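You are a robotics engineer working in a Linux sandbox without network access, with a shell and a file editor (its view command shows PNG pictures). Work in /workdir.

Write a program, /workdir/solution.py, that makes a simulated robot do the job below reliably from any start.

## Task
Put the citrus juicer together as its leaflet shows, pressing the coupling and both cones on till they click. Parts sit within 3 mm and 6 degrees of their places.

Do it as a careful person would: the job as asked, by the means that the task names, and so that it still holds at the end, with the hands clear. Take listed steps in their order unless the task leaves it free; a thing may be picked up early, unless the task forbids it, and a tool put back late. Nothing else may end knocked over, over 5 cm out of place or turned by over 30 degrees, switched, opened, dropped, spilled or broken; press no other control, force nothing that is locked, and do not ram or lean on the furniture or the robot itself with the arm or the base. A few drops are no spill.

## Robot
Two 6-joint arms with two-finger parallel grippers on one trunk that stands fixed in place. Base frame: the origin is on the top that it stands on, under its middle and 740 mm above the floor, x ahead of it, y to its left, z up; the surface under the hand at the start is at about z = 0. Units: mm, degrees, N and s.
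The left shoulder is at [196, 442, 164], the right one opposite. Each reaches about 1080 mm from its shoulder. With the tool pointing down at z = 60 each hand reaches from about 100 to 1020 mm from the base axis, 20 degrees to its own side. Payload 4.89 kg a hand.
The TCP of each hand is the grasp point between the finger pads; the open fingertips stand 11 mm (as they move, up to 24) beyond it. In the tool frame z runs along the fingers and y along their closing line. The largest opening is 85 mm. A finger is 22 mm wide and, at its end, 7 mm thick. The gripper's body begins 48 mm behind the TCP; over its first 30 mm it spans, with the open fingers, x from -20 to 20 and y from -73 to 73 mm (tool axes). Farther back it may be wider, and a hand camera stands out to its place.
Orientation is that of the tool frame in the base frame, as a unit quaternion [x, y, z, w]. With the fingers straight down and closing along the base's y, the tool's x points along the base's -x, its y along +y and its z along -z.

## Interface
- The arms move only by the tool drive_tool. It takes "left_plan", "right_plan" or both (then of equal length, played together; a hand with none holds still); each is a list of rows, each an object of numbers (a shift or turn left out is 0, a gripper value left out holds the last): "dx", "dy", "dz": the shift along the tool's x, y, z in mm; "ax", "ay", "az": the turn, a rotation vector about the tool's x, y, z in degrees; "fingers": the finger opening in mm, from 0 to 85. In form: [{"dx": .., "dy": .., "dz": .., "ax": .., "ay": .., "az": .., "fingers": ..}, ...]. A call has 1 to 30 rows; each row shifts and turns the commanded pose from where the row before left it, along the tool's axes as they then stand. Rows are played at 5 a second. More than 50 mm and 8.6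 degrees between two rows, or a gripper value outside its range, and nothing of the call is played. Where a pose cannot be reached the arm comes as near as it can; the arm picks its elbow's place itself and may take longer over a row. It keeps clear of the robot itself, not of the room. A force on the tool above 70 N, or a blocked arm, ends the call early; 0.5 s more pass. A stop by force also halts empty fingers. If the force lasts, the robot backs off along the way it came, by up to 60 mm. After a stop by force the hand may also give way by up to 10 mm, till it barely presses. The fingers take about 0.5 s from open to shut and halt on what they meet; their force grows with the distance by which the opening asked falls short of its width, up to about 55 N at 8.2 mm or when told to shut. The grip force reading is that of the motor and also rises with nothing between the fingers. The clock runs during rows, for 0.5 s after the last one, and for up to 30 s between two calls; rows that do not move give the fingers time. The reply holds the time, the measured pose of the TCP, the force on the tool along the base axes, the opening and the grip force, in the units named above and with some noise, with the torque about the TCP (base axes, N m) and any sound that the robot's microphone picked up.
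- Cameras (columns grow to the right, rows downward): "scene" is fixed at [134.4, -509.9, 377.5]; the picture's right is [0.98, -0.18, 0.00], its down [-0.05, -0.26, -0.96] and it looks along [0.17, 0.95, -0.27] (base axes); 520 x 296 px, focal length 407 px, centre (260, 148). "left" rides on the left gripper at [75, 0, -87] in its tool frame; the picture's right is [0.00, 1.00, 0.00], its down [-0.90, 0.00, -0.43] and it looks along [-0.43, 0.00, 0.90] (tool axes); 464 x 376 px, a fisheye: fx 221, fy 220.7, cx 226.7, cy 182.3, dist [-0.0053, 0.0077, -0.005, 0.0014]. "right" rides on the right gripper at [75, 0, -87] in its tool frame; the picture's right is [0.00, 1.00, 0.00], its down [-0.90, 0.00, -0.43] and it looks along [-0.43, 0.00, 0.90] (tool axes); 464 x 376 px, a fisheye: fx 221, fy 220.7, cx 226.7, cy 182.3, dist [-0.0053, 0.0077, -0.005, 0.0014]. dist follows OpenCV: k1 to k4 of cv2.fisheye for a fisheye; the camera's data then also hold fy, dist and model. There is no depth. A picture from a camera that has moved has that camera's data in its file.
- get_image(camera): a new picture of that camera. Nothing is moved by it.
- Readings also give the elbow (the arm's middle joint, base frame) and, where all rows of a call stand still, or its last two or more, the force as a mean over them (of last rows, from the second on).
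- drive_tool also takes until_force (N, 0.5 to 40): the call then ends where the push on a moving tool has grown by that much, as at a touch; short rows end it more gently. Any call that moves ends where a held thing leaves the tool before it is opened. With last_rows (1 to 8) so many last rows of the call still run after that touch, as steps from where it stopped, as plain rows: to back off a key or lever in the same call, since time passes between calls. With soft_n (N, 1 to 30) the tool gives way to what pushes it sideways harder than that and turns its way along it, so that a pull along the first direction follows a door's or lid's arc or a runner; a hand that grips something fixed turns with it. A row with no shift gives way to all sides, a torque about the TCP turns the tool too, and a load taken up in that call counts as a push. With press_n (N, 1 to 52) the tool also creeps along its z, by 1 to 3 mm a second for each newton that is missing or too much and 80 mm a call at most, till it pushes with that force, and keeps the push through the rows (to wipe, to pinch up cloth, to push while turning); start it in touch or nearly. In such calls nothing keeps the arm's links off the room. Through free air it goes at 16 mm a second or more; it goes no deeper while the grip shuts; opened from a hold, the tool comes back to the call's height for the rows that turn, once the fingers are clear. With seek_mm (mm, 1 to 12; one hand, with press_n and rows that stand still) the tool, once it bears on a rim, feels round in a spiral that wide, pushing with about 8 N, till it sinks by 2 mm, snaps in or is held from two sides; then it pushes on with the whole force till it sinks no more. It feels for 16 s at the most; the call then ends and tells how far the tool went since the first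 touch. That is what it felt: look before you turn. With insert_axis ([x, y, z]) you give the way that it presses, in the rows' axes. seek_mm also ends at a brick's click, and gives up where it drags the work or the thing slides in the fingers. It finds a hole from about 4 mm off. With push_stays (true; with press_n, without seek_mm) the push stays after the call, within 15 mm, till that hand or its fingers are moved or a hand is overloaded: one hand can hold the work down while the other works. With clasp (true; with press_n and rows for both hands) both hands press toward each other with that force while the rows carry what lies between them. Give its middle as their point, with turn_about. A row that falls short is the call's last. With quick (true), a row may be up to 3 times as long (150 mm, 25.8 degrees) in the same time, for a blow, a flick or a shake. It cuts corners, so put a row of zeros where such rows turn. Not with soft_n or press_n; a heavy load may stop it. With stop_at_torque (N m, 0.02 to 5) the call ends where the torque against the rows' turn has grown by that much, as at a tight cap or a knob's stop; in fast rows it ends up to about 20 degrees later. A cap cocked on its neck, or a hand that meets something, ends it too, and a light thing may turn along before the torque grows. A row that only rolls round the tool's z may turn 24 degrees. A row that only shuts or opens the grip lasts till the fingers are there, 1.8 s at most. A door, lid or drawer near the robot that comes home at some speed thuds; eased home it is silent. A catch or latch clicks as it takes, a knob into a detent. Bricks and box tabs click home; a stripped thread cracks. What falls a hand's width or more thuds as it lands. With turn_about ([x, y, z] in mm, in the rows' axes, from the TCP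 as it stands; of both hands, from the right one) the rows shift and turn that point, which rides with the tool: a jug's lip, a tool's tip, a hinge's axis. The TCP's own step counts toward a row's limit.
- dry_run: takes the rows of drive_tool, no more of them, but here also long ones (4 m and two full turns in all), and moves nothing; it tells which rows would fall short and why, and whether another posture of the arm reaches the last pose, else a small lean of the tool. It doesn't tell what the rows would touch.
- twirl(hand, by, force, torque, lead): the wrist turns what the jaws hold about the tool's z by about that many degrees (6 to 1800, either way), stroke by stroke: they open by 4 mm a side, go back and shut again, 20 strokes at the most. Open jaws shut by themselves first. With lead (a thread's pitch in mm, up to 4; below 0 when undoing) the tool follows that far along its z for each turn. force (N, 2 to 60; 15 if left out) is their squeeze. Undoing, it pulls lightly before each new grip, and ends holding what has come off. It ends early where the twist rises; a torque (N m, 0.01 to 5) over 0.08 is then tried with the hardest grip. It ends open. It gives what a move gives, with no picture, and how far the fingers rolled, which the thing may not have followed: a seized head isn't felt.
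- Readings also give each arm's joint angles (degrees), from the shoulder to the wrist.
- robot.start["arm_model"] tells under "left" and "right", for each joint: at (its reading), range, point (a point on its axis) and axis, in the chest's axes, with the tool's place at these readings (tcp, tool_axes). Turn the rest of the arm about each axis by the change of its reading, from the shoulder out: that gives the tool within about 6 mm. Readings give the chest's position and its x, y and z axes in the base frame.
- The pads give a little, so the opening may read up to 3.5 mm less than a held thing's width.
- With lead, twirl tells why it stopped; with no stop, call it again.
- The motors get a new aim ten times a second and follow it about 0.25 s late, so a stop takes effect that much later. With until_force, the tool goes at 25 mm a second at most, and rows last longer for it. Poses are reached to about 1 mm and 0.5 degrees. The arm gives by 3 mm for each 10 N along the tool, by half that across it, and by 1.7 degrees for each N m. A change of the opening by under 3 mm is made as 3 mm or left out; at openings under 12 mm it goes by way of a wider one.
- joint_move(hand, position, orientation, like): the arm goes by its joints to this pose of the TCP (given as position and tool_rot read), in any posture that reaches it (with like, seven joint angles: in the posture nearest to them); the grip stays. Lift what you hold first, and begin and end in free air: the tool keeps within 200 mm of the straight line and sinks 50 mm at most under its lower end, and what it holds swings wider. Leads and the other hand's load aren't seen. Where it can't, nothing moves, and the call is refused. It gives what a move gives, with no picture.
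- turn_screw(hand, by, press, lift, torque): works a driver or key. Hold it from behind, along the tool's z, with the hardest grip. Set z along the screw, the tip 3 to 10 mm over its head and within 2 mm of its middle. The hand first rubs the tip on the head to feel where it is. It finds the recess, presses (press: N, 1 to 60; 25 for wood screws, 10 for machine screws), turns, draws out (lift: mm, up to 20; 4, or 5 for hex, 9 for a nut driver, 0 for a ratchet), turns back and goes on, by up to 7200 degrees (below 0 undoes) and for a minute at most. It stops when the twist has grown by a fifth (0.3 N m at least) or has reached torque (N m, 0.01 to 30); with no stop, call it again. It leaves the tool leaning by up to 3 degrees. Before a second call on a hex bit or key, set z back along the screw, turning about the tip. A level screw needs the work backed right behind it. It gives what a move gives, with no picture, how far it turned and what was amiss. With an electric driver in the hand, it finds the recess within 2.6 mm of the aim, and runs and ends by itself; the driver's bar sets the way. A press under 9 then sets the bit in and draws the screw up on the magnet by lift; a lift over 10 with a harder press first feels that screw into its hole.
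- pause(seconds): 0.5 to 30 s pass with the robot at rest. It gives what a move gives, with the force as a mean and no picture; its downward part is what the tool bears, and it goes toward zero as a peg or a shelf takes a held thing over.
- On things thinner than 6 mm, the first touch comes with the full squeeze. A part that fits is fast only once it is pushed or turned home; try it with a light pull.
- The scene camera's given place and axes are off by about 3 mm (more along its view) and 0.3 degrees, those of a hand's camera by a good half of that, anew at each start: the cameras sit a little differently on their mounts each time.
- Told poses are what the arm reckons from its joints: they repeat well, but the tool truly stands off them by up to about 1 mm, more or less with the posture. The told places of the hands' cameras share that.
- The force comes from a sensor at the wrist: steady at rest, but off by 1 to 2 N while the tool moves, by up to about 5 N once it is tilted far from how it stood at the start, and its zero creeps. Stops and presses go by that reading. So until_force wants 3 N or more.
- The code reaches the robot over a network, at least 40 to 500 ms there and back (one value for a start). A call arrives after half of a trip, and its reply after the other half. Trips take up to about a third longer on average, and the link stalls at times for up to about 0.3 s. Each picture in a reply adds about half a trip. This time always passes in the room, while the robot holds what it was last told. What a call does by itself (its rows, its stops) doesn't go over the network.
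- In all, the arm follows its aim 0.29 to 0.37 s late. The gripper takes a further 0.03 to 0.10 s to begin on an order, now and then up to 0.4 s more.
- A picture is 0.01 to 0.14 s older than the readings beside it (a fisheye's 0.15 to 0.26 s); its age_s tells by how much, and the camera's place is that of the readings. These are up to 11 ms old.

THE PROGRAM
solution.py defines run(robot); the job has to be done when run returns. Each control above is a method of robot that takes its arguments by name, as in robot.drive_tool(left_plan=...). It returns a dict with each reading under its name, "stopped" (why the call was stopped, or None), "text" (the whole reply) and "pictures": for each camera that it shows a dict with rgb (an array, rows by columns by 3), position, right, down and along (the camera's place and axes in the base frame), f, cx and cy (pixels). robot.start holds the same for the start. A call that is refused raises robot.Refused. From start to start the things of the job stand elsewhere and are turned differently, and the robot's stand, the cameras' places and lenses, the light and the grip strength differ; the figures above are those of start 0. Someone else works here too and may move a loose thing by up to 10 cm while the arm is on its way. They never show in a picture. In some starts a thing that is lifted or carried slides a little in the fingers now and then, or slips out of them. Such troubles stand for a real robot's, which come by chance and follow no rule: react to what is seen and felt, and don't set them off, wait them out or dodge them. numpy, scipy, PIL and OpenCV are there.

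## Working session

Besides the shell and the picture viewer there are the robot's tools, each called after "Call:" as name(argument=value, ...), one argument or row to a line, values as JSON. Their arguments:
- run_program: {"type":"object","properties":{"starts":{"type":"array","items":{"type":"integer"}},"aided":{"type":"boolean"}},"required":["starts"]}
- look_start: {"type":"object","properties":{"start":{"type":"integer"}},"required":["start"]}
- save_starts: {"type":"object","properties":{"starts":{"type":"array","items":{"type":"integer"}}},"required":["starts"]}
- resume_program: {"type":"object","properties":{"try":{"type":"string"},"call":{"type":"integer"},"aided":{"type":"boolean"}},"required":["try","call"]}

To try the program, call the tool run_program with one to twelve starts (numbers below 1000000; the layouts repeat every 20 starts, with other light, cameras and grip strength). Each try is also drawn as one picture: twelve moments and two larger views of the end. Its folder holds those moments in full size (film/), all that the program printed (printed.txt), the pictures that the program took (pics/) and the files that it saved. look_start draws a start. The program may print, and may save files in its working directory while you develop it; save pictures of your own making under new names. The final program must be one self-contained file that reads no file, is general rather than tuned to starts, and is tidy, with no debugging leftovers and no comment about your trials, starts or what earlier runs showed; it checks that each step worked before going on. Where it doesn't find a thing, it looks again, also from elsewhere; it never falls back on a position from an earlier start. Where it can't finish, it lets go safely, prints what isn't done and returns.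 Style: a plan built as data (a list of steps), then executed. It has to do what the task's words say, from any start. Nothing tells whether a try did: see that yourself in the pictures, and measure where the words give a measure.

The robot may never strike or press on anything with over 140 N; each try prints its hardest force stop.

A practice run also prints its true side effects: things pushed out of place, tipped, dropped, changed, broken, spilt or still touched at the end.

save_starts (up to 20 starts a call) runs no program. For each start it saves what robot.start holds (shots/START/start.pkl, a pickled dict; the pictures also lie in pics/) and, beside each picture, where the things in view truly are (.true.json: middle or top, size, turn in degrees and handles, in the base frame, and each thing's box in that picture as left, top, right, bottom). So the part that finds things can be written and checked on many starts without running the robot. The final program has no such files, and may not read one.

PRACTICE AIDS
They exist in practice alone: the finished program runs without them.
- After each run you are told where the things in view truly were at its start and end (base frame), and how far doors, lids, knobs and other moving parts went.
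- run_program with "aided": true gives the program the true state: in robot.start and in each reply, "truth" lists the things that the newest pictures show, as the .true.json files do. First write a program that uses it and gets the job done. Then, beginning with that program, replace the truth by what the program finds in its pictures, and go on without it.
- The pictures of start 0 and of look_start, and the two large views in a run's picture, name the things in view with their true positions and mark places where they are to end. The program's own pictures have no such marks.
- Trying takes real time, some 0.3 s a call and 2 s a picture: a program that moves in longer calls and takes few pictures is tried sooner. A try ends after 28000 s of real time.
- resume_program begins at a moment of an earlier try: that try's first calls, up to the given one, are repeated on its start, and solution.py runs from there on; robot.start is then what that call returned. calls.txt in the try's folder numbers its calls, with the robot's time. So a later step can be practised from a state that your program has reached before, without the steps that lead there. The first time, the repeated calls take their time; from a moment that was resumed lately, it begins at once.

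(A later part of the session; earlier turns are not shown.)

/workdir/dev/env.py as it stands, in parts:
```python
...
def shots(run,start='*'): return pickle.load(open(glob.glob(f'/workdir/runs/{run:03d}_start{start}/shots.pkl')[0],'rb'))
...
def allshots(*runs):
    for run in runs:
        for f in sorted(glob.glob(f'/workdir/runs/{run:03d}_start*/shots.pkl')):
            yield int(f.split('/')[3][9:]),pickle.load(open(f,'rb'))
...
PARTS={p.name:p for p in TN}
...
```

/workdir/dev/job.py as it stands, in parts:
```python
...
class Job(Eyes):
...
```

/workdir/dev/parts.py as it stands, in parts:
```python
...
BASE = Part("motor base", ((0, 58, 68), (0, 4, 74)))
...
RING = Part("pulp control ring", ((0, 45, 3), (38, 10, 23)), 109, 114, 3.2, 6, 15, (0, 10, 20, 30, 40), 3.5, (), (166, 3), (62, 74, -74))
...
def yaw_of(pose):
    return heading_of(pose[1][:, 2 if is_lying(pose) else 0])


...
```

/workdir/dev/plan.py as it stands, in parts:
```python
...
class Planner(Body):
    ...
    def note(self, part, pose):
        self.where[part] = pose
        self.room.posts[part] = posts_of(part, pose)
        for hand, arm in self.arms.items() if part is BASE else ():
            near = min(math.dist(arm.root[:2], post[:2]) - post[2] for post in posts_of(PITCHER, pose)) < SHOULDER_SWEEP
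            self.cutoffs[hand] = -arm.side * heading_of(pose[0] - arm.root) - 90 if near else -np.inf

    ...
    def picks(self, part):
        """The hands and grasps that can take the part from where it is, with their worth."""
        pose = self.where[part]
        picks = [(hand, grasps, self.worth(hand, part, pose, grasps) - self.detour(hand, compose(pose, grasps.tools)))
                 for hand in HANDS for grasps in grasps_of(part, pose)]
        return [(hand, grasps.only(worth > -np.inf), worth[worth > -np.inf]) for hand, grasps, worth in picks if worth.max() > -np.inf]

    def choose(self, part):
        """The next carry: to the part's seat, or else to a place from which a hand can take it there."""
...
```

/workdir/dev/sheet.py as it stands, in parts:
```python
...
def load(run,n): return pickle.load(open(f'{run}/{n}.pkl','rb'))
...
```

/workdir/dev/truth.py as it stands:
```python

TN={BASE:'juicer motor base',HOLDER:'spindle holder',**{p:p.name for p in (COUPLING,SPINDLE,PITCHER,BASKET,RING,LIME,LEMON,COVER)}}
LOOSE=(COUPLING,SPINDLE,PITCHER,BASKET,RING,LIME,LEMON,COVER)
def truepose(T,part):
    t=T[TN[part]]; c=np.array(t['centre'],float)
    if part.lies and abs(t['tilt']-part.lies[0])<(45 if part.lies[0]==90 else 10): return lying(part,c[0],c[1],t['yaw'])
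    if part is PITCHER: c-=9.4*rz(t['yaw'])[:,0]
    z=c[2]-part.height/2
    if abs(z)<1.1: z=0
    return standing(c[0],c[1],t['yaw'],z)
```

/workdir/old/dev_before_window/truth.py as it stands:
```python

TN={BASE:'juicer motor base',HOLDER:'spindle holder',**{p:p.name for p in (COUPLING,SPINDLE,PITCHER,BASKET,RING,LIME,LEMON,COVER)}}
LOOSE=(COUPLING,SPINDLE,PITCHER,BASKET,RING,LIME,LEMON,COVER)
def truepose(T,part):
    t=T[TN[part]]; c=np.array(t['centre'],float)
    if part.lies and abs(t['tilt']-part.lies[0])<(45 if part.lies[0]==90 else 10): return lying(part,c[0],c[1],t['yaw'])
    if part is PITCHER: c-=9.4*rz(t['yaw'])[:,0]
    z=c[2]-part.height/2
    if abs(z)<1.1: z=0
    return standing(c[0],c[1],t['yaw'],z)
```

```bash
cd /workdir && cat > /tmp/r1.py <<'E'
exec(open('/workdir/dev/env.py').read())
class Fake: pass
x=shots(32,237)[-1]
R=Fake(); R.start=dict(_start); R.start.update(x['state']); J=Job(R)
J.room.wall=854; J.room.leaflet=(540,854-455); J.room.right_end=854-960
for n,p in x['where'].items(): J.note(PARTS[n],p)
J.fitted=[PARTS[n] for n in x['fitted']]
print({n:p[0].round() for n,p in x['where'].items()}, yaw_of(J.where[RING]),yaw_of(J.where[BASE]))
print([(h,len(w)) for h,g,w in J.picks(RING)])
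try: print(J.choose(RING))
except Trouble as e: print(e)
E
python3 /tmp/r1.py; python3 dev/lg.py 32 237 748 1760 f | cut -c1-200 | head -30; cat dev/exp_topple.py
```

```text
{'pulp basket': array([407., 392., 106.]), 'motor base': array([407., 391.,   0.]), 'pulp control ring': array([230., 309.,  14.]), 'lemon cone': array([276., 364.,   0.]), 'lime cone': array([199., 241.,   0.]), 'dust cover': array([135., 598.,   0.]), 'spindle holder': array([274., 549.,   0.]), 'drive spindle': array([408., 391.,  76.]), 'drive coupling': array([410., 390.,  62.]), 'juice pitcher': array([409., 389.,  62.])} 132.59437499999999 45.61799523352974
[]
no hand reaches the pulp control ring
===== 237
748 find ring T at [228.3 311.3 3. ] yaw 133 lying ERR [-0.7 -0.7 0. ] yaw -11 tilt 166
748 examine ring
784 find ring T at [229.5 311.9 3. ] yaw 136 lying ERR [0.5 -0.1 0. ] yaw -8 tilt 166
784 pick ring
784 Trying again: no hand reaches the ring.
784 pick ring
784 Trying again: no hand reaches the ring.
784 pick ring
784 Trying again: no hand reaches the ring.
784 pick ring
784 Trying again: no hand reaches the ring.
784 pick ring
784 Trying again: no hand reaches the ring.
784 pick ring
784 Trying again: no hand reaches the ring.
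784 pick ring
784 Trying again: no hand reaches the ring.
784 pick ring
784 Trying again: no hand reaches the ring.
784 pick ring
784 Trying again: no hand reaches the ring.
784 pick ring
784 Trying again: no hand reaches the ring.
784 pick ring
784 Trying again: no hand reaches the ring.
784 pick ring
784 Trying again: no hand reaches the ring.
784 pick ring
784 Trying again: no hand reaches the ring.

def topple(job,part,tilt):
    job.orient(part); pose=job.where[part]; G=grasps_of(part,pose)[0]
    body=np.vstack([body_of(part,standing(0,0)),circle(6.5,20)])
    lean=np.degrees(np.arccos(np.minimum(1,-G.tools[1][:,2,2])))
    for hand in HANDS[::1 if pose[0][1]>100 else -1]:
        w=job.worth(hand,part,pose,G)
        for i in [i for i in np.argsort(-w) if w[i]>-np.inf and lean[i]>lean.max()-1][:6]:
            g=G.only(i); y=g.tools[1][:,1]
            for spot in job.spots(part,np.array([330,job.room.wall-450,0]))[:24:3]:
                for yaw in job.random.permutation(12)*30:
                    for sign in (1,-1):
                        R=rz(yaw)@turn(sign*tilt*y); m=R@(part.height/2*UP)
                        rest=(np.array([spot[0]-m[0],spot[1]-m[1],-(body@R.T)[:,2].min()]),R)
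                        if job.worth(hand,part,rest,g.only(None))[0]>-np.inf:
                            job.choose=lambda p:Carry(hand,g,rest,False)
                            try: job.pick(part)
                            finally: del job.choose
                            tool=compose(rest,g.tools); job.reach(hand,raised(tool,110),[tool]); job.line(hand,raised(tool,25),25); job.feel(hand,raised(tool,-4),2)
                            job.grip(hand,g.width+14); job.loads[hand],job.held=(),None
                            job.line(hand,raised(job.aims[hand],25,60),12); job.shift(hand,60,25)
                            job.note(part,standing(*spot)); job.say('TOPPLED',part.name,spot,'top toward %.0f'%heading_of(R[:,2])); return spot
    job.say('CANNOT TOPPLE',part.name)
def body(job):
    job.survey(); job.gather()
    for part in ORDER[1:]:
        tilt={SPINDLE:90,LIME:100,LEMON:100,RING:100}.get(part)
        if tilt:
            try:
                spot=topple(job,part,tilt)
                if spot is not None:
                    job.room.posts.pop(part); job.where[part]=standing(spot[0]+15,spot[1]-10,0,120); job.lost.add(part)
            except Trouble as e: job.say('Trying (topple)',e)
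        job.fit(part)
    job.stand_clear()
def run(robot): devrun(robot,body)
```

```bash
cd /workdir && cat > /tmp/m1.py <<'E'
exec(open('/workdir/dev/env.py').read())
import re
n=0
for run in range(17,33):
  for s,S in allshots(run):
    if not S or not S[-1]['truth']: continue
    n+=1; last={}; touched=set(); 
    for x in S:
        m=re.findall(r'(?:pick|insert|set_down):(\w+)',x['tag'])
        for name in x['seen']:
            c=np.array(x['truth'][name]['centre']); t=x['state']['time_s']
            if name in last:
                d=np.linalg.norm((c-last[name][0])[:2])
                if d>12 and abs(c[2]-last[name][0][2])<2 and not any(k in name for k in touched): print(run,s,name,'%.0f-%.0f s'%(last[name][1],t),last[name][0],c,'%.0f mm'%d,'yaw',last[name][2],x['truth'][name].get('turn',x['truth'][name].get('yaw')),'|',x['tag'][:60],len(x['fitted']))
            last[name]=(c,t,x['truth'][name].get('turn',x['truth'][name].get('yaw')))
        if x['tag'].endswith(tuple('pick:'+k for k in m)) and m: touched.add(m[-1])
print(n)
E
python3 /tmp/m1.py
```

```text
Traceback (most recent call last):
  File "/tmp/m1.py", line 10, in <module>
    for name in x['seen']:
                ~^^^^^^^^
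KeyError: 'seen'
```

```bash
cd /workdir && sed -i "s/if not S or not S\[-1\]\['truth'\]: continue/if not S or not S[-1].get('truth') or 'seen' not in S[0]: continue/" /tmp/m1.py && python3 /tmp/m1.py; python3 -c "
import pickle
S=pickle.load(open('/workdir/runs/032_start231/shots.pkl','rb')); print(S[3]['truth']['juicer motor base'])"
```

```text
20 0 brass thumb nut 16-20 s [ 271. -175.    8.] [ 326. -175.    8.] 55 mm yaw -90.0 -90.0 | locate 1
20 0 drive coupling 31-37 s [383. 396. 121.] [350. 419. 121.] 40 mm yaw -16.0 -179.0 | over rest 1
20 1 brass thumb nut 74-154 s [ 271. -425.    8.] [ 326. -425.    8.] 55 mm yaw -90.0 -90.0 | locate 4
20 1 stand post 74-199 s [ 276. -497.   51.] [ 276. -553.   51.] 56 mm yaw -90.0 -90.0 | locate 5
20 10 brass thumb nut 6-9 s [ 271. -425.    8.] [ 326. -425.    8.] 55 mm yaw -90.0 -90.0 | locate 1
20 10 brass thumb nut 19-147 s [ 326. -425.    8.] [ 271. -425.    8.] 55 mm yaw -90.0 -90.0 | locate 4
20 17 glass vase 17-22 s [ 494. -330.   50.] [ 441. -255.   50.] 92 mm yaw -90.0 -90.0 | locate 1
20 17 glass vase 33-36 s [ 441. -255.   50.] [ 494. -330.   50.] 92 mm yaw -90.0 -90.0 | over rest 1
20 17 drive coupling 33-36 s [174. 366. 121.] [290. 240. 121.] 171 mm yaw -179.0 150.0 | over rest 1
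20 3 glass vase 18-24 s [ 494. -330.   50.] [ 441. -255.   50.] 92 mm yaw -90.0 -90.0 | locate 1
20 3 drive coupling 54-56 s [351. 301.  11.] [300. 259.  11.] 66 mm yaw -120.0 146.0 | locate 1
20 5 drive coupling 29-34 s [273. 459. 121.] [320. 420. 122.] 61 mm yaw 50.0 12.0 | over rest 1
21 20 brass thumb nut 6-8 s [ 326. -175.    8.] [ 271. -175.    8.] 55 mm yaw -90.0 -90.0 | survey 1
21 20 glass vase 6-8 s [ 494. -380.   50.] [ 441. -305.   50.] 92 mm yaw -90.0 -90.0 | survey 1
21 20 stand post 6-8 s [ 276. -247.   51.] [ 276. -303.   51.] 56 mm yaw -90.0 -90.0 | survey 1
21 20 stand post 8-17 s [ 276. -303.   51.] [ 276. -247.   51.] 56 mm yaw -90.0 -90.0 | survey 1
21 20 drive coupling 42-46 s [384. 397. 121.] [439. 390. 121.] 55 mm yaw -57.0 93.0 | over rest 1
21 20 brass thumb nut 261-321 s [ 271. -175.    8.] [ 326. -175.    8.] 55 mm yaw -90.0 -90.0 | locate 6
21 20 glass vase 261-321 s [ 441. -305.   50.] [ 361. -305.   50.] 80 mm yaw -90.0 -90.0 | locate 6
21 20 stand post 261-321 s [ 276. -247.   51.] [ 276. -303.   51.] 56 mm yaw -90.0 -90.0 | locate 6
21 20 glass vase 330-334 s [ 361. -305.   50.] [ 441. -305.   50.] 80 mm yaw -90.0 -90.0 | lifted 6
21 22 brass thumb nut 5-25 s [ 271. -425.    8.] [ 326. -425.    8.] 55 mm yaw -90.0 -90.0 | locate 1
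21 22 stand post 5-29 s [ 276. -553.   51.] [ 276. -497.   51.] 56 mm yaw -90.0 -90.0 | locate 1
21 22 drive coupling 40-47 s [138. -71. 121.] [199. -61. 120.] 62 mm yaw 164.0 -23.0 | over rest 1
21 22 drive coupling 66-67 s [198. -60.  11.] [ 282. -113.   11.] 99 mm yaw 0.0 -121.0 | locate 1
21 22 glass vase 5-77 s [ 441. -555.   50.] [ 361. -555.   50.] 80 mm yaw -90.0 -90.0 | locate 1
21 22 stand post 67-77 s [ 276. -497.   51.] [ 276. -553.   51.] 56 mm yaw -90.0 -90.0 | locate 1
21 23 brass thumb nut 5-7 s [ 326. -125.    8.] [ 271. -125.    8.] 55 mm yaw -90.0 -90.0 | survey 1
21 23 glass vase 5-7 s [ 494. -330.   50.] [ 441. -255.   50.] 92 mm yaw -90.0 -90.0 | survey 1
21 23 stand post 5-7 s [ 276. -197.   51.] [ 276. -253.   51.] 56 mm yaw -90.0 -90.0 | survey 1
21 23 brass thumb nut 14-27 s [ 271. -125.    8.] [ 326. -125.    8.] 55 mm yaw -90.0 -90.0 | locate 1
21 23 brass thumb nut 27-31 s [ 326. -125.    8.] [ 271. -125.    8.] 55 mm yaw -90.0 -90.0 | at pick 1
21 24 brass thumb nut 10-19 s [ 271. -225.    8.] [ 326. -225.    8.] 55 mm yaw -90.0 -90.0 | survey 1
21 24 brass thumb nut 19-211 s [ 326. -225.    8.] [ 271. -225.    8.] 55 mm yaw -90.0 -90.0 | locate 4
21 24 glass vase 10-211 s [ 441. -355.   50.] [ 361. -355.   50.] 80 mm yaw -90.0 -90.0 | locate 4
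21 24 brass thumb nut 211-213 s [ 271. -225.    8.] [ 326. -225.    8.] 55 mm yaw -90.0 -90.0 | locate 4
21 24 brass thumb nut 213-224 s [ 326. -225.    8.] [ 271. -225.    8.] 55 mm yaw -90.0 -90.0 | lifted 4
21 24 brass thumb nut 224-281 s [ 271. -225.    8.] [ 326. -225.    8.] 55 mm yaw -90.0 -90.0 | locate 5
21 25 glass vase 6-8 s [ 441. -105.   50.] [ 494. -180.   50.] 92 mm yaw -90.0 -90.0 | survey 1
21 25 brass thumb nut 8-17 s [326.  25.   8.] [271.  25.   8.] 55 mm yaw -90.0 -90.0 | survey 1
21 25 glass vase 8-17 s [ 494. -180.   50.] [ 441. -105.   50.] 92 mm yaw -90.0 -90.0 | survey 1
21 25 stand post 8-17 s [276. -47.  51.] [ 276. -103.   51.] 56 mm yaw -90.0 -90.0 | survey 1
21 25 stand post 17-19 s [ 276. -103.   51.] [276. -47.  51.] 56 mm yaw -90.0 -90.0 | survey 1
21 25 brass thumb nut 19-34 s [271.  25.   8.] [326.  25.   8.] 55 mm yaw -90.0 -90.0 | locate 1
21 25 brass thumb nut 39-47 s [326.  25.   8.] [271.  25.   8.] 55 mm yaw -90.0 -90.0 | over rest 1
21 25 drive coupling 43-47 s [272. 459. 121.] [320. 421. 120.] 61 mm yaw 49.0 -79.0 | over rest 1
21 25 brass thumb nut 185-226 s [271.  25.   8.] [326.  25.   8.] 55 mm yaw -90.0 -90.0 | search 5
21 25 brass thumb nut 226-246 s [326.  25.   8.] [271.  25.   8.] 55 mm yaw -90.0 -90.0 | over rest 5
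21 25 glass vase 185-246 s [ 441. -105.   50.] [ 361. -105.   50.] 80 mm yaw -90.0 -90.0 | over rest 5
21 25 pulp control ring 241-246 s [230. 346. 122.] [321. 300. 122.] 102 mm yaw 138.0 0.0 | over rest 5
21 26 stand post 5-7 s [ 276. -453.   51.] [ 276. -397.   51.] 56 mm yaw -90.0 -90.0 | survey 1
21 26 brass thumb nut 7-23 s [ 271. -325.    8.] [ 326. -325.    8.] 55 mm yaw -90.0 -90.0 | locate 1
21 26 brass thumb nut 33-161 s [ 326. -325.    8.] [ 271. -325.    8.] 55 mm yaw -90.0 -90.0 | locate 4
21 26 pulp basket 161-162 s [450.  -4.  13.] [401. -41.  13.] 61 mm yaw -74.0 -74.0 | locate 4
21 26 pulp basket 162-162 s [401. -41.  13.] [380. -57.  13.] 26 mm yaw -74.0 -74.0 | search 4
21 26 glass vase 5-165 s [ 441. -455.   50.] [ 361. -455.   50.] 80 mm yaw -90.0 -90.0 | locate 4
21 26 glass vase 165-166 s [ 361. -455.   50.] [ 441. -455.   50.] 80 mm yaw -90.0 -90.0 | locate 4
21 26 glass vase 172-175 s [ 441. -455.   50.] [ 361. -455.   50.] 80 mm yaw -90.0 -90.0 | lifted 4
21 26 glass vase 175-214 s [ 361. -455.   50.] [ 441. -455.   50.] 80 mm yaw -90.0 -90.0 | locate 5
21 26 stand post 175-214 s [ 276. -397.   51.] [ 276. -453.   51.] 56 mm yaw -90.0 -90.0 | locate 5
21 26 glass vase 324-324 s [ 441. -455.   50.] [ 494. -530.   50.] 92 mm yaw -90.0 -90.0 | search 6
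21 26 stand post 324-324 s [ 276. -453.   51.] [ 276. -397.   51.] 56 mm yaw -90.0 -90.0 | search 6
21 26 glass vase 324-335 s [ 494. -530.   50.] [ 441. -455.   50.] 92 mm yaw -90.0 -90.0 | locate 6
21 26 stand post 324-335 s [ 276. -397.   51.] [ 276. -453.   51.] 56 mm yaw -90.0 -90.0 | locate 6
21 26 glass vase 338-341 s [ 441. -455.   50.] [ 494. -530.   50.] 92 mm yaw -90.0 -90.0 | at pick 6
21 26 stand post 338-341 s [ 276. -453.   51.] [ 276. -397.   51.] 56 mm yaw -90.0 -90.0 | at pick 6
21 26 glass vase 343-346 s [ 494. -530.   50.] [ 441. -455.   50.] 92 mm yaw -90.0 -90.0 | lifted 6
21 26 stand post 343-346 s [ 276. -397.   51.] [ 276. -453.   51.] 56 mm yaw -90.0 -90.0 | lifted 6
21 27 brass thumb nut 4-18 s [ 271. -425.    8.] [ 326. -425.    8.] 55 mm yaw -90.0 -90.0 | locate 1
21 27 brass thumb nut 18-19 s [ 326. -425.    8.] [ 271. -425.    8.] 55 mm yaw -90.0 -90.0 | locate 1
21 28 drive coupling 35-38 s [170. 216. 120.] [200. 240. 120.] 38 mm yaw 145.0 -167.0 | over rest 1
21 28 brass thumb nut 4-117 s [ 271. -425.    8.] [ 326. -425.    8.] 55 mm yaw -90.0 -90.0 | in 3.4 1
21 28 stand post 226-242 s [ 276. -553.   51.] [ 276. -497.   51.] 56 mm yaw -90.0 -90.0 | locate 5
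21 28 brass thumb nut 252-283 s [ 326. -425.    8.] [ 271. -425.    8.] 55 mm yaw -90.0 -90.0 | locate 6
21 28 glass vase 226-283 s [ 441. -555.   50.] [ 361. -555.   50.] 80 mm yaw -90.0 -90.0 | locate 6
21 28 lime cone 283-285 s [ 493. -136.   17.] [ 440. -178.   17.] 68 mm yaw -130.0 -132.0 | locate 6
21 29 glass vase 5-8 s [441. -55.  50.] [ 494. -130.   50.] 92 mm yaw -90.0 -90.0 | survey 1
21 29 stand post 5-8 s [276. -53.  51.] [276.   3.  51.] 56 mm yaw -90.0 -90.0 | survey 1
21 29 brass thumb nut 8-18 s [326.  75.   8.] [271.  75.   8.] 55 mm yaw -90.0 -90.0 | survey 1
21 29 glass vase 8-18 s [ 494. -130.   50.] [441. -55.  50.] 92 mm yaw -90.0 -90.0 | survey 1
21 29 stand post 8-18 s [276.   3.  51.] [276. -53.  51.] 56 mm yaw -90.0 -90.0 | survey 1
21 29 brass thumb nut 20-43 s [271.  75.   8.] [326.  75.   8.] 55 mm yaw -90.0 -90.0 | locate 1
21 29 drive coupling 55-64 s [216. 364. 121.] [290. 300. 120.] 98 mm yaw 87.0 72.0 | over rest 1
21 29 brass thumb nut 64-81 s [326.  75.   8.] [271.  75.   8.] 55 mm yaw -90.0 -90.0 | locate 1
21 29 glass vase 92-231 s [441. -55.  50.] [361. -55.  50.] 80 mm yaw -90.0 -90.0 | locate 4
21 29 glass vase 231-233 s [361. -55.  50.] [441. -55.  50.] 80 mm yaw -90.0 -90.0 | locate 4
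21 29 glass vase 239-243 s [441. -55.  50.] [361. -55.  50.] 80 mm yaw -90.0 -90.0 | lifted 4
21 29 stand post 92-243 s [276. -53.  51.] [276.   3.  51.] 56 mm yaw -90.0 -90.0 | lifted 4
21 29 glass vase 243-261 s [361. -55.  50.] [ 494. -130.   50.] 153 mm yaw -90.0 -90.0 | locate 5
21 29 stand post 261-266 s [276.   3.  51.] [276. -53.  51.] 56 mm yaw -90.0 -90.0 | at pick 5
21 29 stand post 268-272 s [276. -53.  51.] [276.   3.  51.] 56 mm yaw -90.0 -90.0 | lifted 5
21 29 brass thumb nut 272-293 s [271.  75.   8.] [326.  75.   8.] 55 mm yaw -90.0 -90.0 | locate 6
21 29 dust cover 406-410 s [413. 922.  32.] [367. 955.  32.] 57 mm yaw -159.0 -160.0 | at pick 8
21 31 brass thumb nut 5-7 s [ 276. -125.    8.] [ 221. -125.    8.] 55 mm yaw -90.0 -90.0 | survey 1
21 31 glass vase 5-7 s [ 444. -330.   50.] [ 311. -255.   50.] 153 mm yaw -90.0 -90.0 | survey 1
21 31 stand post 5-7 s [ 226. -197.   51.] [ 226. -253.   51.] 56 mm yaw -90.0 -90.0 | survey 1
21 31 stand post 7-15 s [ 226. -253.   51.] [ 226. -197.   51.] 56 mm yaw -90.0 -90.0 | survey 1
21 31 brass thumb nut 47-54 s [ 221. -125.    8.] [ 276. -125.    8.] 55 mm yaw -90.0 -90.0 | dropped 1
21 31 stand post 57-68 s [ 226. -197.   51.] [ 226. -253.   51.] 56 mm yaw -90.0 -90.0 | locate 1
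21 31 drive coupling 68-69 s [209. 178.  11.] [223. 230.  11.] 54 mm yaw -91.0 -86.0 | locate 1
21 31 stand post 71-73 s [ 226. -253.   51.] [ 226. -197.   51.] 56 mm yaw -90.0 -90.0 | locate 1
21 31 stand post 80-82 s [ 226. -197.   51.] [ 226. -253.   51.] 56 mm yaw -90.0 -90.0 | locate 1
21 31 stand post 82-83 s [ 226. -253.   51.] [ 226. -197.   51.] 56 mm yaw -90.0 -90.0 | locate 1
21 31 stand post 91-93 s [ 226. -197.   51.] [ 226. -253.   51.] 56 mm yaw -90.0 -90.0 | locate 1
21 31 stand post 93-95 s [ 226. -253.   51.] [ 226. -197.   51.] 56 mm yaw -90.0 -90.0 | locate 1
21 31 stand post 102-105 s [ 226. -197.   51.] [ 226. -253.   51.] 56 mm yaw -90.0 -90.0 | locate 1
21 31 stand post 105-106 s [ 226. -253.   51.] [ 226. -197.   51.] 56 mm yaw -90.0 -90.0 | locate 1
21 32 stand post 6-166 s [ 276. -553.   51.] [ 276. -497.   51.] 56 mm yaw -90.0 -90.0 | locate 4
21 32 glass vase 168-172 s [ 441. -555.   50.] [ 361. -555.   50.] 80 mm yaw -90.0 -90.0 | at pick 4
21 32 brass thumb nut 178-200 s [ 271. -425.    8.] [ 326. -425.    8.] 55 mm yaw -90.0 -90.0 | locate 5
21 32 glass vase 178-200 s [ 361. -555.   50.] [ 441. -555.   50.] 80 mm yaw -90.0 -90.0 | locate 5
21 32 stand post 178-200 s [ 276. -497.   51.] [ 276. -553.   51.] 56 mm yaw -90.0 -90.0 | locate 5
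21 32 stand post 202-206 s [ 276. -553.   51.] [ 276. -497.   51.] 56 mm yaw -90.0 -90.0 | at pick 5
21 32 stand post 208-212 s [ 276. -497.   51.] [ 276. -553.   51.] 56 mm yaw -90.0 -90.0 | lifted 5
21 37 brass thumb nut 5-7 s [ 326. -125.    8.] [ 271. -125.    8.] 55 mm yaw -90.0 -90.0 | survey 1
21 37 glass vase 5-7 s [ 494. -330.   50.] [ 441. -255.   50.] 92 mm yaw -90.0 -90.0 | survey 1
21 37 stand post 5-7 s [ 276. -197.   51.] [ 276. -253.   51.] 56 mm yaw -90.0 -90.0 | survey 1
21 37 drive coupling 39-41 s [174. 366. 121.] [320. 269. 120.] 175 mm yaw 175.0 175.0 | over rest 1
21 37 brass thumb nut 41-60 s [ 271. -125.    8.] [ 326. -125.    8.] 55 mm yaw -90.0 -90.0 | locate 1
21 37 brass thumb nut 60-70 s [ 326. -125.    8.] [ 271. -125.    8.] 55 mm yaw -90.0 -90.0 | lifted 1
22 0 brass thumb nut 6-10 s [ 326. -175.    8.] [ 271. -175.    8.] 55 mm yaw -90.0 -90.0 | survey 1
22 0 glass vase 6-10 s [ 494. -380.   50.] [ 441. -305.   50.] 92 mm yaw -90.0 -90.0 | survey 1
22 0 stand post 6-10 s [ 276. -247.   51.] [ 276. -303.   51.] 56 mm yaw -90.0 -90.0 | survey 1
22 0 stand post 10-19 s [ 276. -303.   51.] [ 276. -247.   51.] 56 mm yaw -90.0 -90.0 | survey 1
22 10 juicer motor base 18-26 s [395. 120.  37.] [403.  52.  37.] 68 mm yaw 77.0 75.0 | orient:base inspect 1
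22 10 brass thumb nut 26-44 s [ 271. -425.    8.] [ 326. -425.    8.] 55 mm yaw -90.0 -90.0 | orient:coupling read_coupling inspect 1
22 10 stand post 44-55 s [ 276. -553.   51.] [ 276. -497.   51.] 56 mm yaw -90.0 -90.0 | read_coupling inspect 1
22 10 stand post 55-67 s [ 276. -497.   51.] [ 276. -553.   51.] 56 mm yaw -90.0 -90.0 | read_coupling inspect 1
22 13 brass thumb nut 31-64 s [ 271. -425.    8.] [ 326. -425.    8.] 55 mm yaw -90.0 -90.0 | orient:coupling read_coupling inspect 1
22 13 brass thumb nut 64-79 s [ 326. -425.    8.] [ 271. -425.    8.] 55 mm yaw -90.0 -90.0 | orient:coupling read_coupling inspect 1
22 13 brass thumb nut 79-93 s [ 271. -425.    8.] [ 326. -425.    8.] 55 mm yaw -90.0 -90.0 | read_coupling inspect 1
22 13 brass thumb nut 93-105 s [ 326. -425.    8.] [ 271. -425.    8.] 55 mm yaw -90.0 -90.0 | read_coupling inspect 1
22 17 brass thumb nut 7-10 s [ 326. -125.    8.] [ 271. -125.    8.] 55 mm yaw -90.0 -90.0 | survey 1
22 17 glass vase 7-10 s [ 494. -330.   50.] [ 441. -255.   50.] 92 mm yaw -90.0 -90.0 | survey 1
22 17 stand post 7-10 s [ 276. -197.   51.] [ 276. -253.   51.] 56 mm yaw -90.0 -90.0 | survey 1
22 17 brass thumb nut 44-69 s [ 271. -125.    8.] [ 326. -125.    8.] 55 mm yaw -90.0 -90.0 | read_coupling inspect 1
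22 17 stand post 20-69 s [ 276. -253.   51.] [ 276. -197.   51.] 56 mm yaw -90.0 -90.0 | read_coupling inspect 1
22 2 stand post 6-30 s [ 276. -553.   51.] [ 276. -497.   51.] 56 mm yaw -90.0 -90.0 | orient:base inspect 1
22 2 brass thumb nut 30-68 s [ 271. -425.    8.] [ 326. -425.    8.] 55 mm yaw -90.0 -90.0 | orient:base inspect 1
22 2 brass thumb nut 68-78 s [ 326. -425.    8.] [ 271. -425.    8.] 55 mm yaw -90.0 -90.0 | orient:base inspect 1
22 2 brass thumb nut 78-87 s [ 271. -425.    8.] [ 326. -425.    8.] 55 mm yaw -90.0 -90.0 | orient:coupling read_coupling inspect 1
22 3 brass thumb nut 7-11 s [ 326. -125.    8.] [ 271. -125.    8.] 55 mm yaw -90.0 -90.0 | survey 1
22 3 glass vase 7-11 s [ 494. -330.   50.] [ 441. -255.   50.] 92 mm yaw -90.0 -90.0 | survey 1
22 3 stand post 7-11 s [ 276. -197.   51.] [ 276. -253.   51.] 56 mm yaw -90.0 -90.0 | survey 1
22 3 brass thumb nut 21-47 s [ 271. -125.    8.] [ 326. -125.    8.] 55 mm yaw -90.0 -90.0 | orient:base inspect 1
22 3 stand post 21-146 s [ 276. -253.   51.] [ 276. -197.   51.] 56 mm yaw -90.0 -90.0 | orient:coupling read_coupling inspect 1
22 3 brass thumb nut 155-162 s [ 326. -125.    8.] [ 271. -125.    8.] 55 mm yaw -90.0 -90.0 | read_coupling inspect 1
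22 5 glass vase 6-10 s [ 441. -105.   50.] [ 494. -180.   50.] 92 mm yaw -90.0 -90.0 | survey 1
22 5 stand post 6-10 s [ 276. -103.   51.] [276. -47.  51.] 56 mm yaw -90.0 -90.0 | survey 1
< truncated lines 150-1486 >
...| survey 1
31 214 glass vase 19-57 s [ 441. -155.   50.] [ 361. -155.   50.] 80 mm yaw -90.0 -90.0 | fit:coupling pick:coupling orient:coupling read_coupling ins 1
31 214 glass vase 57-65 s [ 361. -155.   50.] [ 441. -155.   50.] 80 mm yaw -90.0 -90.0 | fit:coupling pick:coupling 1
31 214 glass vase 69-217 s [ 441. -155.   50.] [ 361. -155.   50.] 80 mm yaw -90.0 -90.0 | fit:basket pick:basket 4
31 214 stand post 69-217 s [ 276. -153.   51.] [276. -97.  51.] 56 mm yaw -90.0 -90.0 | fit:basket pick:basket 4
31 214 glass vase 217-221 s [ 361. -155.   50.] [ 441. -155.   50.] 80 mm yaw -90.0 -90.0 | fit:basket pick:basket 4
31 214 brass thumb nut 221-331 s [271. -25.   8.] [326. -25.   8.] 55 mm yaw -90.0 -90.0 | fit:ring pick:ring 5
31 214 glass vase 221-331 s [ 441. -155.   50.] [ 361. -155.   50.] 80 mm yaw -90.0 -90.0 | fit:ring pick:ring 5
31 214 stand post 221-331 s [276. -97.  51.] [ 276. -153.   51.] 56 mm yaw -90.0 -90.0 | fit:ring pick:ring 5
31 214 stand post 388-488 s [ 276. -153.   51.] [276. -97.  51.] 56 mm yaw -90.0 -90.0 | fit:lime pick:lime 6
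31 215 stand post 6-10 s [ 276. -453.   51.] [ 276. -397.   51.] 56 mm yaw -90.0 -90.0 | survey 1
31 215 glass vase 6-429 s [ 441. -455.   50.] [ 361. -455.   50.] 80 mm yaw -90.0 -90.0 | fit:basket pick:basket 4
31 215 brass thumb nut 433-494 s [ 271. -325.    8.] [ 326. -325.    8.] 55 mm yaw -90.0 -90.0 | fit:ring pick:ring 5
31 215 brass thumb nut 740-764 s [ 326. -325.    8.] [ 271. -325.    8.] 55 mm yaw -90.0 -90.0 | fit:lemon retrieve:lemon search:lemon inspect 7
31 215 brass thumb nut 764-781 s [ 271. -325.    8.] [ 326. -325.    8.] 55 mm yaw -90.0 -90.0 | fit:lemon retrieve:lemon search:lemon inspect 7
31 215 brass thumb nut 781-801 s [ 326. -325.    8.] [ 271. -325.    8.] 55 mm yaw -90.0 -90.0 | fit:lemon retrieve:lemon search:lemon inspect 7
31 215 brass thumb nut 801-806 s [ 271. -325.    8.] [ 326. -325.    8.] 55 mm yaw -90.0 -90.0 | fit:lemon retrieve:lemon search:lemon inspect 7
31 215 glass vase 801-806 s [ 361. -455.   50.] [ 441. -455.   50.] 80 mm yaw -90.0 -90.0 | fit:lemon retrieve:lemon search:lemon inspect 7
31 215 stand post 801-806 s [ 276. -397.   51.] [ 276. -453.   51.] 56 mm yaw -90.0 -90.0 | fit:lemon retrieve:lemon search:lemon inspect 7
31 215 glass vase 806-813 s [ 441. -455.   50.] [ 361. -455.   50.] 80 mm yaw -90.0 -90.0 | fit:lemon retrieve:lemon search:lemon find_perched:lemon ins 7
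31 215 brass thumb nut 842-879 s [ 326. -325.    8.] [ 271. -325.    8.] 55 mm yaw -90.0 -90.0 | fit:lemon retrieve:lemon search:lemon inspect 7
31 215 brass thumb nut 893-899 s [ 271. -325.    8.] [ 326. -325.    8.] 55 mm yaw -90.0 -90.0 | fit:lemon retrieve:lemon search:lemon examine:lemon inspect 7
31 215 brass thumb nut 899-908 s [ 326. -325.    8.] [ 271. -325.    8.] 55 mm yaw -90.0 -90.0 | fit:lemon pick:lemon 7
31 218 brass thumb nut 6-40 s [ 271. -425.    8.] [ 326. -425.    8.] 55 mm yaw -90.0 -90.0 | fit:coupling pick:coupling orient:coupling read_coupling ins 1
31 218 brass thumb nut 40-67 s [ 326. -425.    8.] [ 271. -425.    8.] 55 mm yaw -90.0 -90.0 | fit:coupling pick:coupling 1
31 218 brass thumb nut 70-136 s [ 271. -425.    8.] [ 326. -425.    8.] 55 mm yaw -90.0 -90.0 | fit:coupling retrieve:coupling search:coupling inspect 1
31 218 brass thumb nut 136-172 s [ 326. -425.    8.] [ 271. -425.    8.] 55 mm yaw -90.0 -90.0 | fit:coupling retrieve:coupling search:coupling inspect 1
31 218 stand post 6-172 s [ 276. -553.   51.] [ 276. -497.   51.] 56 mm yaw -90.0 -90.0 | fit:coupling retrieve:coupling search:coupling inspect 1
31 218 brass thumb nut 172-188 s [ 271. -425.    8.] [ 326. -425.    8.] 55 mm yaw -90.0 -90.0 | fit:coupling retrieve:coupling search:coupling inspect 1
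31 218 stand post 172-188 s [ 276. -497.   51.] [ 276. -553.   51.] 56 mm yaw -90.0 -90.0 | fit:coupling retrieve:coupling search:coupling inspect 1
31 218 brass thumb nut 188-192 s [ 326. -425.    8.] [ 271. -425.    8.] 55 mm yaw -90.0 -90.0 | fit:coupling retrieve:coupling search:coupling inspect 1
31 218 glass vase 188-192 s [ 441. -555.   50.] [ 361. -555.   50.] 80 mm yaw -90.0 -90.0 | fit:coupling retrieve:coupling search:coupling inspect 1
31 218 brass thumb nut 192-262 s [ 271. -425.    8.] [ 326. -425.    8.] 55 mm yaw -90.0 -90.0 | fit:coupling pick:coupling search:coupling inspect 1
31 218 brass thumb nut 280-284 s [ 326. -425.    8.] [ 271. -425.    8.] 55 mm yaw -90.0 -90.0 | fit:coupling pick:coupling search:coupling inspect 1
31 218 brass thumb nut 287-291 s [ 271. -425.    8.] [ 326. -425.    8.] 55 mm yaw -90.0 -90.0 | fit:coupling pick:coupling search:coupling inspect 1
31 218 stand post 192-291 s [ 276. -553.   51.] [ 276. -497.   51.] 56 mm yaw -90.0 -90.0 | fit:coupling pick:coupling search:coupling inspect 1
31 218 brass thumb nut 291-298 s [ 326. -425.    8.] [ 271. -425.    8.] 55 mm yaw -90.0 -90.0 | fit:coupling pick:coupling search:coupling inspect 1
31 218 brass thumb nut 496-568 s [ 271. -425.    8.] [ 326. -425.    8.] 55 mm yaw -90.0 -90.0 | fit:ring pick:ring 5
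31 218 stand post 298-568 s [ 276. -497.   51.] [ 276. -553.   51.] 56 mm yaw -90.0 -90.0 | fit:ring pick:ring 5
31 218 brass thumb nut 574-580 s [ 326. -425.    8.] [ 271. -425.    8.] 55 mm yaw -90.0 -90.0 | fit:ring pick:ring orient:ring inspect 5
31 218 glass vase 574-580 s [ 361. -555.   50.] [ 441. -555.   50.] 80 mm yaw -90.0 -90.0 | fit:ring pick:ring orient:ring inspect 5
31 218 glass vase 580-584 s [ 441. -555.   50.] [ 361. -555.   50.] 80 mm yaw -90.0 -90.0 | fit:ring pick:ring 5
31 218 glass vase 584-588 s [ 361. -555.   50.] [ 441. -555.   50.] 80 mm yaw -90.0 -90.0 | fit:ring pick:ring 5
31 218 stand post 584-588 s [ 276. -553.   51.] [ 276. -497.   51.] 56 mm yaw -90.0 -90.0 | fit:ring pick:ring 5
31 218 brass thumb nut 690-694 s [ 271. -425.    8.] [ 326. -425.    8.] 55 mm yaw -90.0 -90.0 | fit:lime pick:lime 6
31 218 brass thumb nut 1142-1166 s [ 326. -425.    8.] [ 271. -425.    8.] 55 mm yaw -90.0 -90.0 | fit:lime pick:lime 6
32 220 brass thumb nut 6-9 s [ 326. -175.    8.] [ 271. -175.    8.] 55 mm yaw -90.0 -90.0 | survey 1
32 220 glass vase 6-9 s [ 494. -380.   50.] [ 441. -305.   50.] 92 mm yaw -90.0 -90.0 | survey 1
32 220 stand post 6-9 s [ 276. -247.   51.] [ 276. -303.   51.] 56 mm yaw -90.0 -90.0 | survey 1
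32 220 stand post 9-18 s [ 276. -303.   51.] [ 276. -247.   51.] 56 mm yaw -90.0 -90.0 | survey 1
32 221 brass thumb nut 6-259 s [ 271. -425.    8.] [ 326. -425.    8.] 55 mm yaw -90.0 -90.0 | fit:basket pick:basket 4
32 223 brass thumb nut 6-9 s [ 326. -125.    8.] [ 271. -125.    8.] 55 mm yaw -90.0 -90.0 | survey 1
32 223 glass vase 6-9 s [ 494. -330.   50.] [ 441. -255.   50.] 92 mm yaw -90.0 -90.0 | survey 1
32 223 stand post 6-9 s [ 276. -197.   51.] [ 276. -253.   51.] 56 mm yaw -90.0 -90.0 | survey 1
32 223 brass thumb nut 18-47 s [ 271. -125.    8.] [ 326. -125.    8.] 55 mm yaw -90.0 -90.0 | gather orient:base inspect 1
32 223 brass thumb nut 147-322 s [ 326. -125.    8.] [ 271. -125.    8.] 55 mm yaw -90.0 -90.0 | align:pitcher orient_anew:pitcher orient:pitcher inspect 4
32 223 brass thumb nut 322-335 s [ 271. -125.    8.] [ 326. -125.    8.] 55 mm yaw -90.0 -90.0 | fit:basket pick:basket 4
32 223 stand post 335-339 s [ 276. -253.   51.] [ 276. -197.   51.] 56 mm yaw -90.0 -90.0 | fit:basket pick:basket 4
32 223 brass thumb nut 339-416 s [ 326. -125.    8.] [ 271. -125.    8.] 55 mm yaw -90.0 -90.0 | fit:ring pick:ring 5
32 223 glass vase 18-416 s [ 441. -255.   50.] [ 361. -255.   50.] 80 mm yaw -90.0 -90.0 | fit:ring pick:ring 5
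32 223 stand post 339-416 s [ 276. -197.   51.] [ 276. -253.   51.] 56 mm yaw -90.0 -90.0 | fit:ring pick:ring 5
32 223 glass vase 416-420 s [ 361. -255.   50.] [ 441. -255.   50.] 80 mm yaw -90.0 -90.0 | fit:ring pick:ring 5
32 223 stand post 420-726 s [ 276. -253.   51.] [ 276. -197.   51.] 56 mm yaw -90.0 -90.0 | fit:cover pick:cover 8
32 225 glass vase 6-10 s [ 441. -105.   50.] [ 494. -180.   50.] 92 mm yaw -90.0 -90.0 | survey 1
32 225 brass thumb nut 10-21 s [326.  25.   8.] [271.  25.   8.] 55 mm yaw -90.0 -90.0 | survey 1
32 225 glass vase 10-21 s [ 494. -180.   50.] [ 441. -105.   50.] 92 mm yaw -90.0 -90.0 | survey 1
32 225 stand post 10-21 s [276. -47.  51.] [ 276. -103.   51.] 56 mm yaw -90.0 -90.0 | survey 1
32 225 stand post 21-25 s [ 276. -103.   51.] [276. -47.  51.] 56 mm yaw -90.0 -90.0 | survey 1
32 225 glass vase 21-350 s [ 441. -105.   50.] [ 361. -105.   50.] 80 mm yaw -90.0 -90.0 | fit:basket pick:basket 4
32 225 glass vase 350-355 s [ 361. -105.   50.] [ 441. -105.   50.] 80 mm yaw -90.0 -90.0 | fit:basket pick:basket 4
32 225 stand post 350-355 s [276. -47.  51.] [ 276. -103.   51.] 56 mm yaw -90.0 -90.0 | fit:basket pick:basket 4
32 225 brass thumb nut 413-495 s [271.  25.   8.] [326.  25.   8.] 55 mm yaw -90.0 -90.0 | align:pitcher orient_anew:base orient:base inspect 5
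32 225 brass thumb nut 495-582 s [326.  25.   8.] [271.  25.   8.] 55 mm yaw -90.0 -90.0 | align:pitcher orient_anew:pitcher orient:pitcher inspect 5
32 225 brass thumb nut 582-601 s [271.  25.   8.] [326.  25.   8.] 55 mm yaw -90.0 -90.0 | fit:ring pick:ring 5
32 225 stand post 355-601 s [ 276. -103.   51.] [276. -47.  51.] 56 mm yaw -90.0 -90.0 | fit:ring pick:ring 5
32 225 stand post 606-647 s [276. -47.  51.] [ 276. -103.   51.] 56 mm yaw -90.0 -90.0 | fit:ring pick:ring 5
32 225 brass thumb nut 869-872 s [326.  25.   8.] [271.  25.   8.] 55 mm yaw -90.0 -90.0 | align:pitcher orient_anew:pitcher orient:pitcher inspect 8
32 227 brass thumb nut 7-101 s [ 271. -425.    8.] [ 326. -425.    8.] 55 mm yaw -90.0 -90.0 | fit:coupling pick:coupling 1
32 227 brass thumb nut 101-106 s [ 326. -425.    8.] [ 271. -425.    8.] 55 mm yaw -90.0 -90.0 | fit:coupling pick:coupling 1
32 227 glass vase 7-380 s [ 441. -555.   50.] [ 361. -555.   50.] 80 mm yaw -90.0 -90.0 | fit:basket pick:basket 4
32 227 stand post 7-380 s [ 276. -553.   51.] [ 276. -497.   51.] 56 mm yaw -90.0 -90.0 | fit:basket pick:basket 4
32 227 brass thumb nut 380-384 s [ 271. -425.    8.] [ 326. -425.    8.] 55 mm yaw -90.0 -90.0 | fit:basket pick:basket 4
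32 227 glass vase 380-384 s [ 361. -555.   50.] [ 494. -630.   50.] 153 mm yaw -90.0 -90.0 | fit:basket pick:basket 4
32 231 brass thumb nut 6-10 s [ 276. -125.    8.] [ 221. -125.    8.] 55 mm yaw -90.0 -90.0 | survey 1
32 231 glass vase 6-10 s [ 444. -330.   50.] [ 311. -255.   50.] 153 mm yaw -90.0 -90.0 | survey 1
32 231 stand post 6-10 s [ 226. -197.   51.] [ 226. -253.   51.] 56 mm yaw -90.0 -90.0 | survey 1
32 231 stand post 10-19 s [ 226. -253.   51.] [ 226. -197.   51.] 56 mm yaw -90.0 -90.0 | survey 1
32 231 juicer motor base 49-54 s [206. 319.  37.] [169. 276.  37.] 57 mm yaw 163.0 164.0 | gather orient:base inspect 1
32 231 brass thumb nut 19-190 s [ 221. -125.    8.] [ 276. -125.    8.] 55 mm yaw -90.0 -90.0 | fit:coupling pick:coupling orient:coupling read_coupling ins 1
32 231 brass thumb nut 190-205 s [ 276. -125.    8.] [ 221. -125.    8.] 55 mm yaw -90.0 -90.0 | fit:coupling pick:coupling 1
32 231 stand post 208-249 s [ 226. -197.   51.] [ 226. -253.   51.] 56 mm yaw -90.0 -90.0 | fit:coupling pick:coupling 1
32 231 brass thumb nut 249-253 s [ 221. -125.    8.] [ 276. -125.    8.] 55 mm yaw -90.0 -90.0 | fit:coupling pick:coupling 1
32 231 glass vase 253-410 s [ 311. -255.   50.] [ 444. -330.   50.] 153 mm yaw -90.0 -90.0 | fit:pitcher pick:pitcher 3
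32 231 brass thumb nut 410-455 s [ 276. -125.    8.] [ 221. -125.    8.] 55 mm yaw -90.0 -90.0 | fit:pitcher check_seat:pitcher inspect 3
32 231 brass thumb nut 455-459 s [ 221. -125.    8.] [ 276. -125.    8.] 55 mm yaw -90.0 -90.0 | align:pitcher orient_anew:pitcher orient:pitcher inspect 4
32 231 brass thumb nut 459-464 s [ 276. -125.    8.] [ 221. -125.    8.] 55 mm yaw -90.0 -90.0 | align:pitcher orient_anew:pitcher orient:pitcher inspect 4
32 231 stand post 253-464 s [ 226. -253.   51.] [ 226. -197.   51.] 56 mm yaw -90.0 -90.0 | align:pitcher orient_anew:pitcher orient:pitcher inspect 4
32 231 brass thumb nut 464-475 s [ 221. -125.    8.] [ 276. -125.    8.] 55 mm yaw -90.0 -90.0 | align:pitcher orient_anew:pitcher orient:pitcher inspect 4
32 231 glass vase 414-481 s [ 444. -330.   50.] [ 391. -255.   50.] 92 mm yaw -90.0 -90.0 | fit:basket pick:basket 4
32 231 brass thumb nut 475-542 s [ 276. -125.    8.] [ 221. -125.    8.] 55 mm yaw -90.0 -90.0 | fit:basket check_seat:basket inspect 4
32 231 brass thumb nut 579-612 s [ 221. -125.    8.] [ 276. -125.    8.] 55 mm yaw -90.0 -90.0 | fit:ring check_seat:ring inspect 5
32 231 brass thumb nut 612-635 s [ 276. -125.    8.] [ 221. -125.    8.] 55 mm yaw -90.0 -90.0 | align:ring orient_anew:ring orient:ring inspect 6
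32 231 brass thumb nut 658-674 s [ 221. -125.    8.] [ 276. -125.    8.] 55 mm yaw -90.0 -90.0 | align:ring orient_anew:ring orient:ring inspect 6
32 231 brass thumb nut 849-878 s [ 276. -125.    8.] [ 221. -125.    8.] 55 mm yaw -90.0 -90.0 | align:ring orient_anew:pitcher orient:pitcher inspect 8
32 237 brass thumb nut 7-11 s [ 326. -125.    8.] [ 271. -125.    8.] 55 mm yaw -90.0 -90.0 | survey 1
32 237 glass vase 7-11 s [ 494. -330.   50.] [ 441. -255.   50.] 92 mm yaw -90.0 -90.0 | survey 1
32 237 stand post 7-11 s [ 276. -197.   51.] [ 276. -253.   51.] 56 mm yaw -90.0 -90.0 | survey 1
32 237 brass thumb nut 48-119 s [ 271. -125.    8.] [ 326. -125.    8.] 55 mm yaw -90.0 -90.0 | fit:coupling pick:coupling 1
32 237 brass thumb nut 119-390 s [ 326. -125.    8.] [ 271. -125.    8.] 55 mm yaw -90.0 -90.0 | fit:basket pick:basket 4
32 237 stand post 22-390 s [ 276. -253.   51.] [ 276. -197.   51.] 56 mm yaw -90.0 -90.0 | fit:basket pick:basket 4
32 237 brass thumb nut 394-630 s [ 271. -125.    8.] [ 326. -125.    8.] 55 mm yaw -90.0 -90.0 | fit:ring pick:ring 5
32 237 stand post 390-630 s [ 276. -197.   51.] [ 276. -253.   51.] 56 mm yaw -90.0 -90.0 | fit:ring pick:ring 5
32 237 brass thumb nut 635-658 s [ 326. -125.    8.] [ 271. -125.    8.] 55 mm yaw -90.0 -90.0 | fit:ring retrieve:ring search:ring inspect 5
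32 237 brass thumb nut 658-667 s [ 271. -125.    8.] [ 326. -125.    8.] 55 mm yaw -90.0 -90.0 | fit:ring retrieve:ring search:ring examine:ring inspect 5
32 237 brass thumb nut 667-673 s [ 326. -125.    8.] [ 271. -125.    8.] 55 mm yaw -90.0 -90.0 | fit:ring retrieve:ring search:ring examine:ring inspect 5
32 237 stand post 667-673 s [ 276. -253.   51.] [ 276. -197.   51.] 56 mm yaw -90.0 -90.0 | fit:ring retrieve:ring search:ring examine:ring inspect 5
32 237 stand post 680-691 s [ 276. -197.   51.] [ 276. -253.   51.] 56 mm yaw -90.0 -90.0 | fit:ring pick:ring 5
32 237 brass thumb nut 695-777 s [ 271. -125.    8.] [ 326. -125.    8.] 55 mm yaw -90.0 -90.0 | fit:ring retrieve:ring search:ring examine:ring inspect 5
89
{'name': 'juicer motor base', 'centre': [206.0, 319.0, 37.0], 'size': [116.0, 116.0, 74.0], 'yaw': 163.0, 'tilt': 0, 'foot_top_z': [0.0, 74.0]}
```

```bash
cd /workdir && python3 /tmp/m1.py | grep -vE "thumb|vase|stand post|post holder|over rest" | awk '$1>=22' | cut -c1-150 | head -40
```

```text
22 10 juicer motor base 18-26 s [395. 120.  37.] [403.  52.  37.] 68 mm yaw 77.0 75.0 | orient:base inspect 1
23 0 juice pitcher 30-37 s [445. 516.  30.] [452. 613.  30.] 97 mm yaw 0.0 -1.0 | fit:coupling pick:coupling orient:coupling read_coupling ins 1
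23 1 juicer motor base 790-796 s [408. 129.  37.] [422. 120.  37.] 17 mm yaw 104.0 120.0 | fit:pitcher retrieve:pitcher search:pitcher inspect 3
23 2 juicer motor base 828-832 s [395.  46.  37.] [376.  48.  37.] 19 mm yaw -56.0 -78.0 | fit:pitcher retrieve:pitcher search:pitcher inspect 3
23 3 juicer motor base 292-298 s [237. 378.  37.] [250. 391.  37.] 18 mm yaw 173.0 170.0 | fit:pitcher retrieve:pitcher search:pitcher inspect 3
26 12 juicer motor base 20-27 s [344.  52.  37.] [266.  48.  37.] 78 mm yaw -55.0 -56.0 | gather orient:base inspect 1
27 17 juicer motor base 35-43 s [408. 391.  37.] [469. 374.  37.] 63 mm yaw 45.0 48.0 | pick:spindle orient:coupling read_coupling inspect 1
27 18 juicer motor base 81-88 s [162. 151.  37.] [235. 194.  37.] 85 mm yaw -25.0 -25.0 | fallen:drive spindle inspect 1
28 15 juicer motor base 23-30 s [354. 190.  37.] [322. 112.  37.] 84 mm yaw -95.0 -96.0 | gather orient:base inspect 1
28 16 juice pitcher 156-161 s [435. 566.  30.] [436. 579.  30.] 13 mm yaw -10.0 -18.0 | pick:spindle 2
28 16 juicer motor base 197-208 s [350. 470.  57.] [328. 520.  57.] 55 mm yaw 24.0 -21.0 | fit:spindle retrieve:spindle search:spindle examine:spindle
28 16 juicer motor base 208-221 s [328. 520.  57.] [340. 516.  57.] 13 mm yaw -21.0 -21.0 | fit:spindle retrieve:spindle search:spindle examine:spindl
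28 16 juicer motor base 312-318 s [341. 524.  57.] [330. 534.  57.] 15 mm yaw -22.0 -25.0 | fit:spindle insert:spindle inspect 2
29 105 lemon cone 548-555 s [143. 673.  23.] [155. 741.  23.] 69 mm yaw 28.0 30.0 | fit:lemon pick:lemon 7
29 9 lime cone 127-131 s [227. 443.  17.] [318. 423.  17.] 93 mm yaw -28.0 -27.0 | fit:coupling pick:coupling 1
31 210 citrus juicer leaflet 841-868 s [640. 100. 133.] [653. 102. 133.] 13 mm yaw -90.0 -90.0 | fit:lemon retrieve:lemon search:lemon find_perched:le
31 210 citrus juicer leaflet 868-874 s [653. 102. 133.] [630.  92. 133.] 25 mm yaw -90.0 -88.0 | fit:lemon retrieve:lemon search:lemon find_perched:le
32 231 juicer motor base 49-54 s [206. 319.  37.] [169. 276.  37.] 57 mm yaw 163.0 164.0 | gather orient:base inspect 1
89
```

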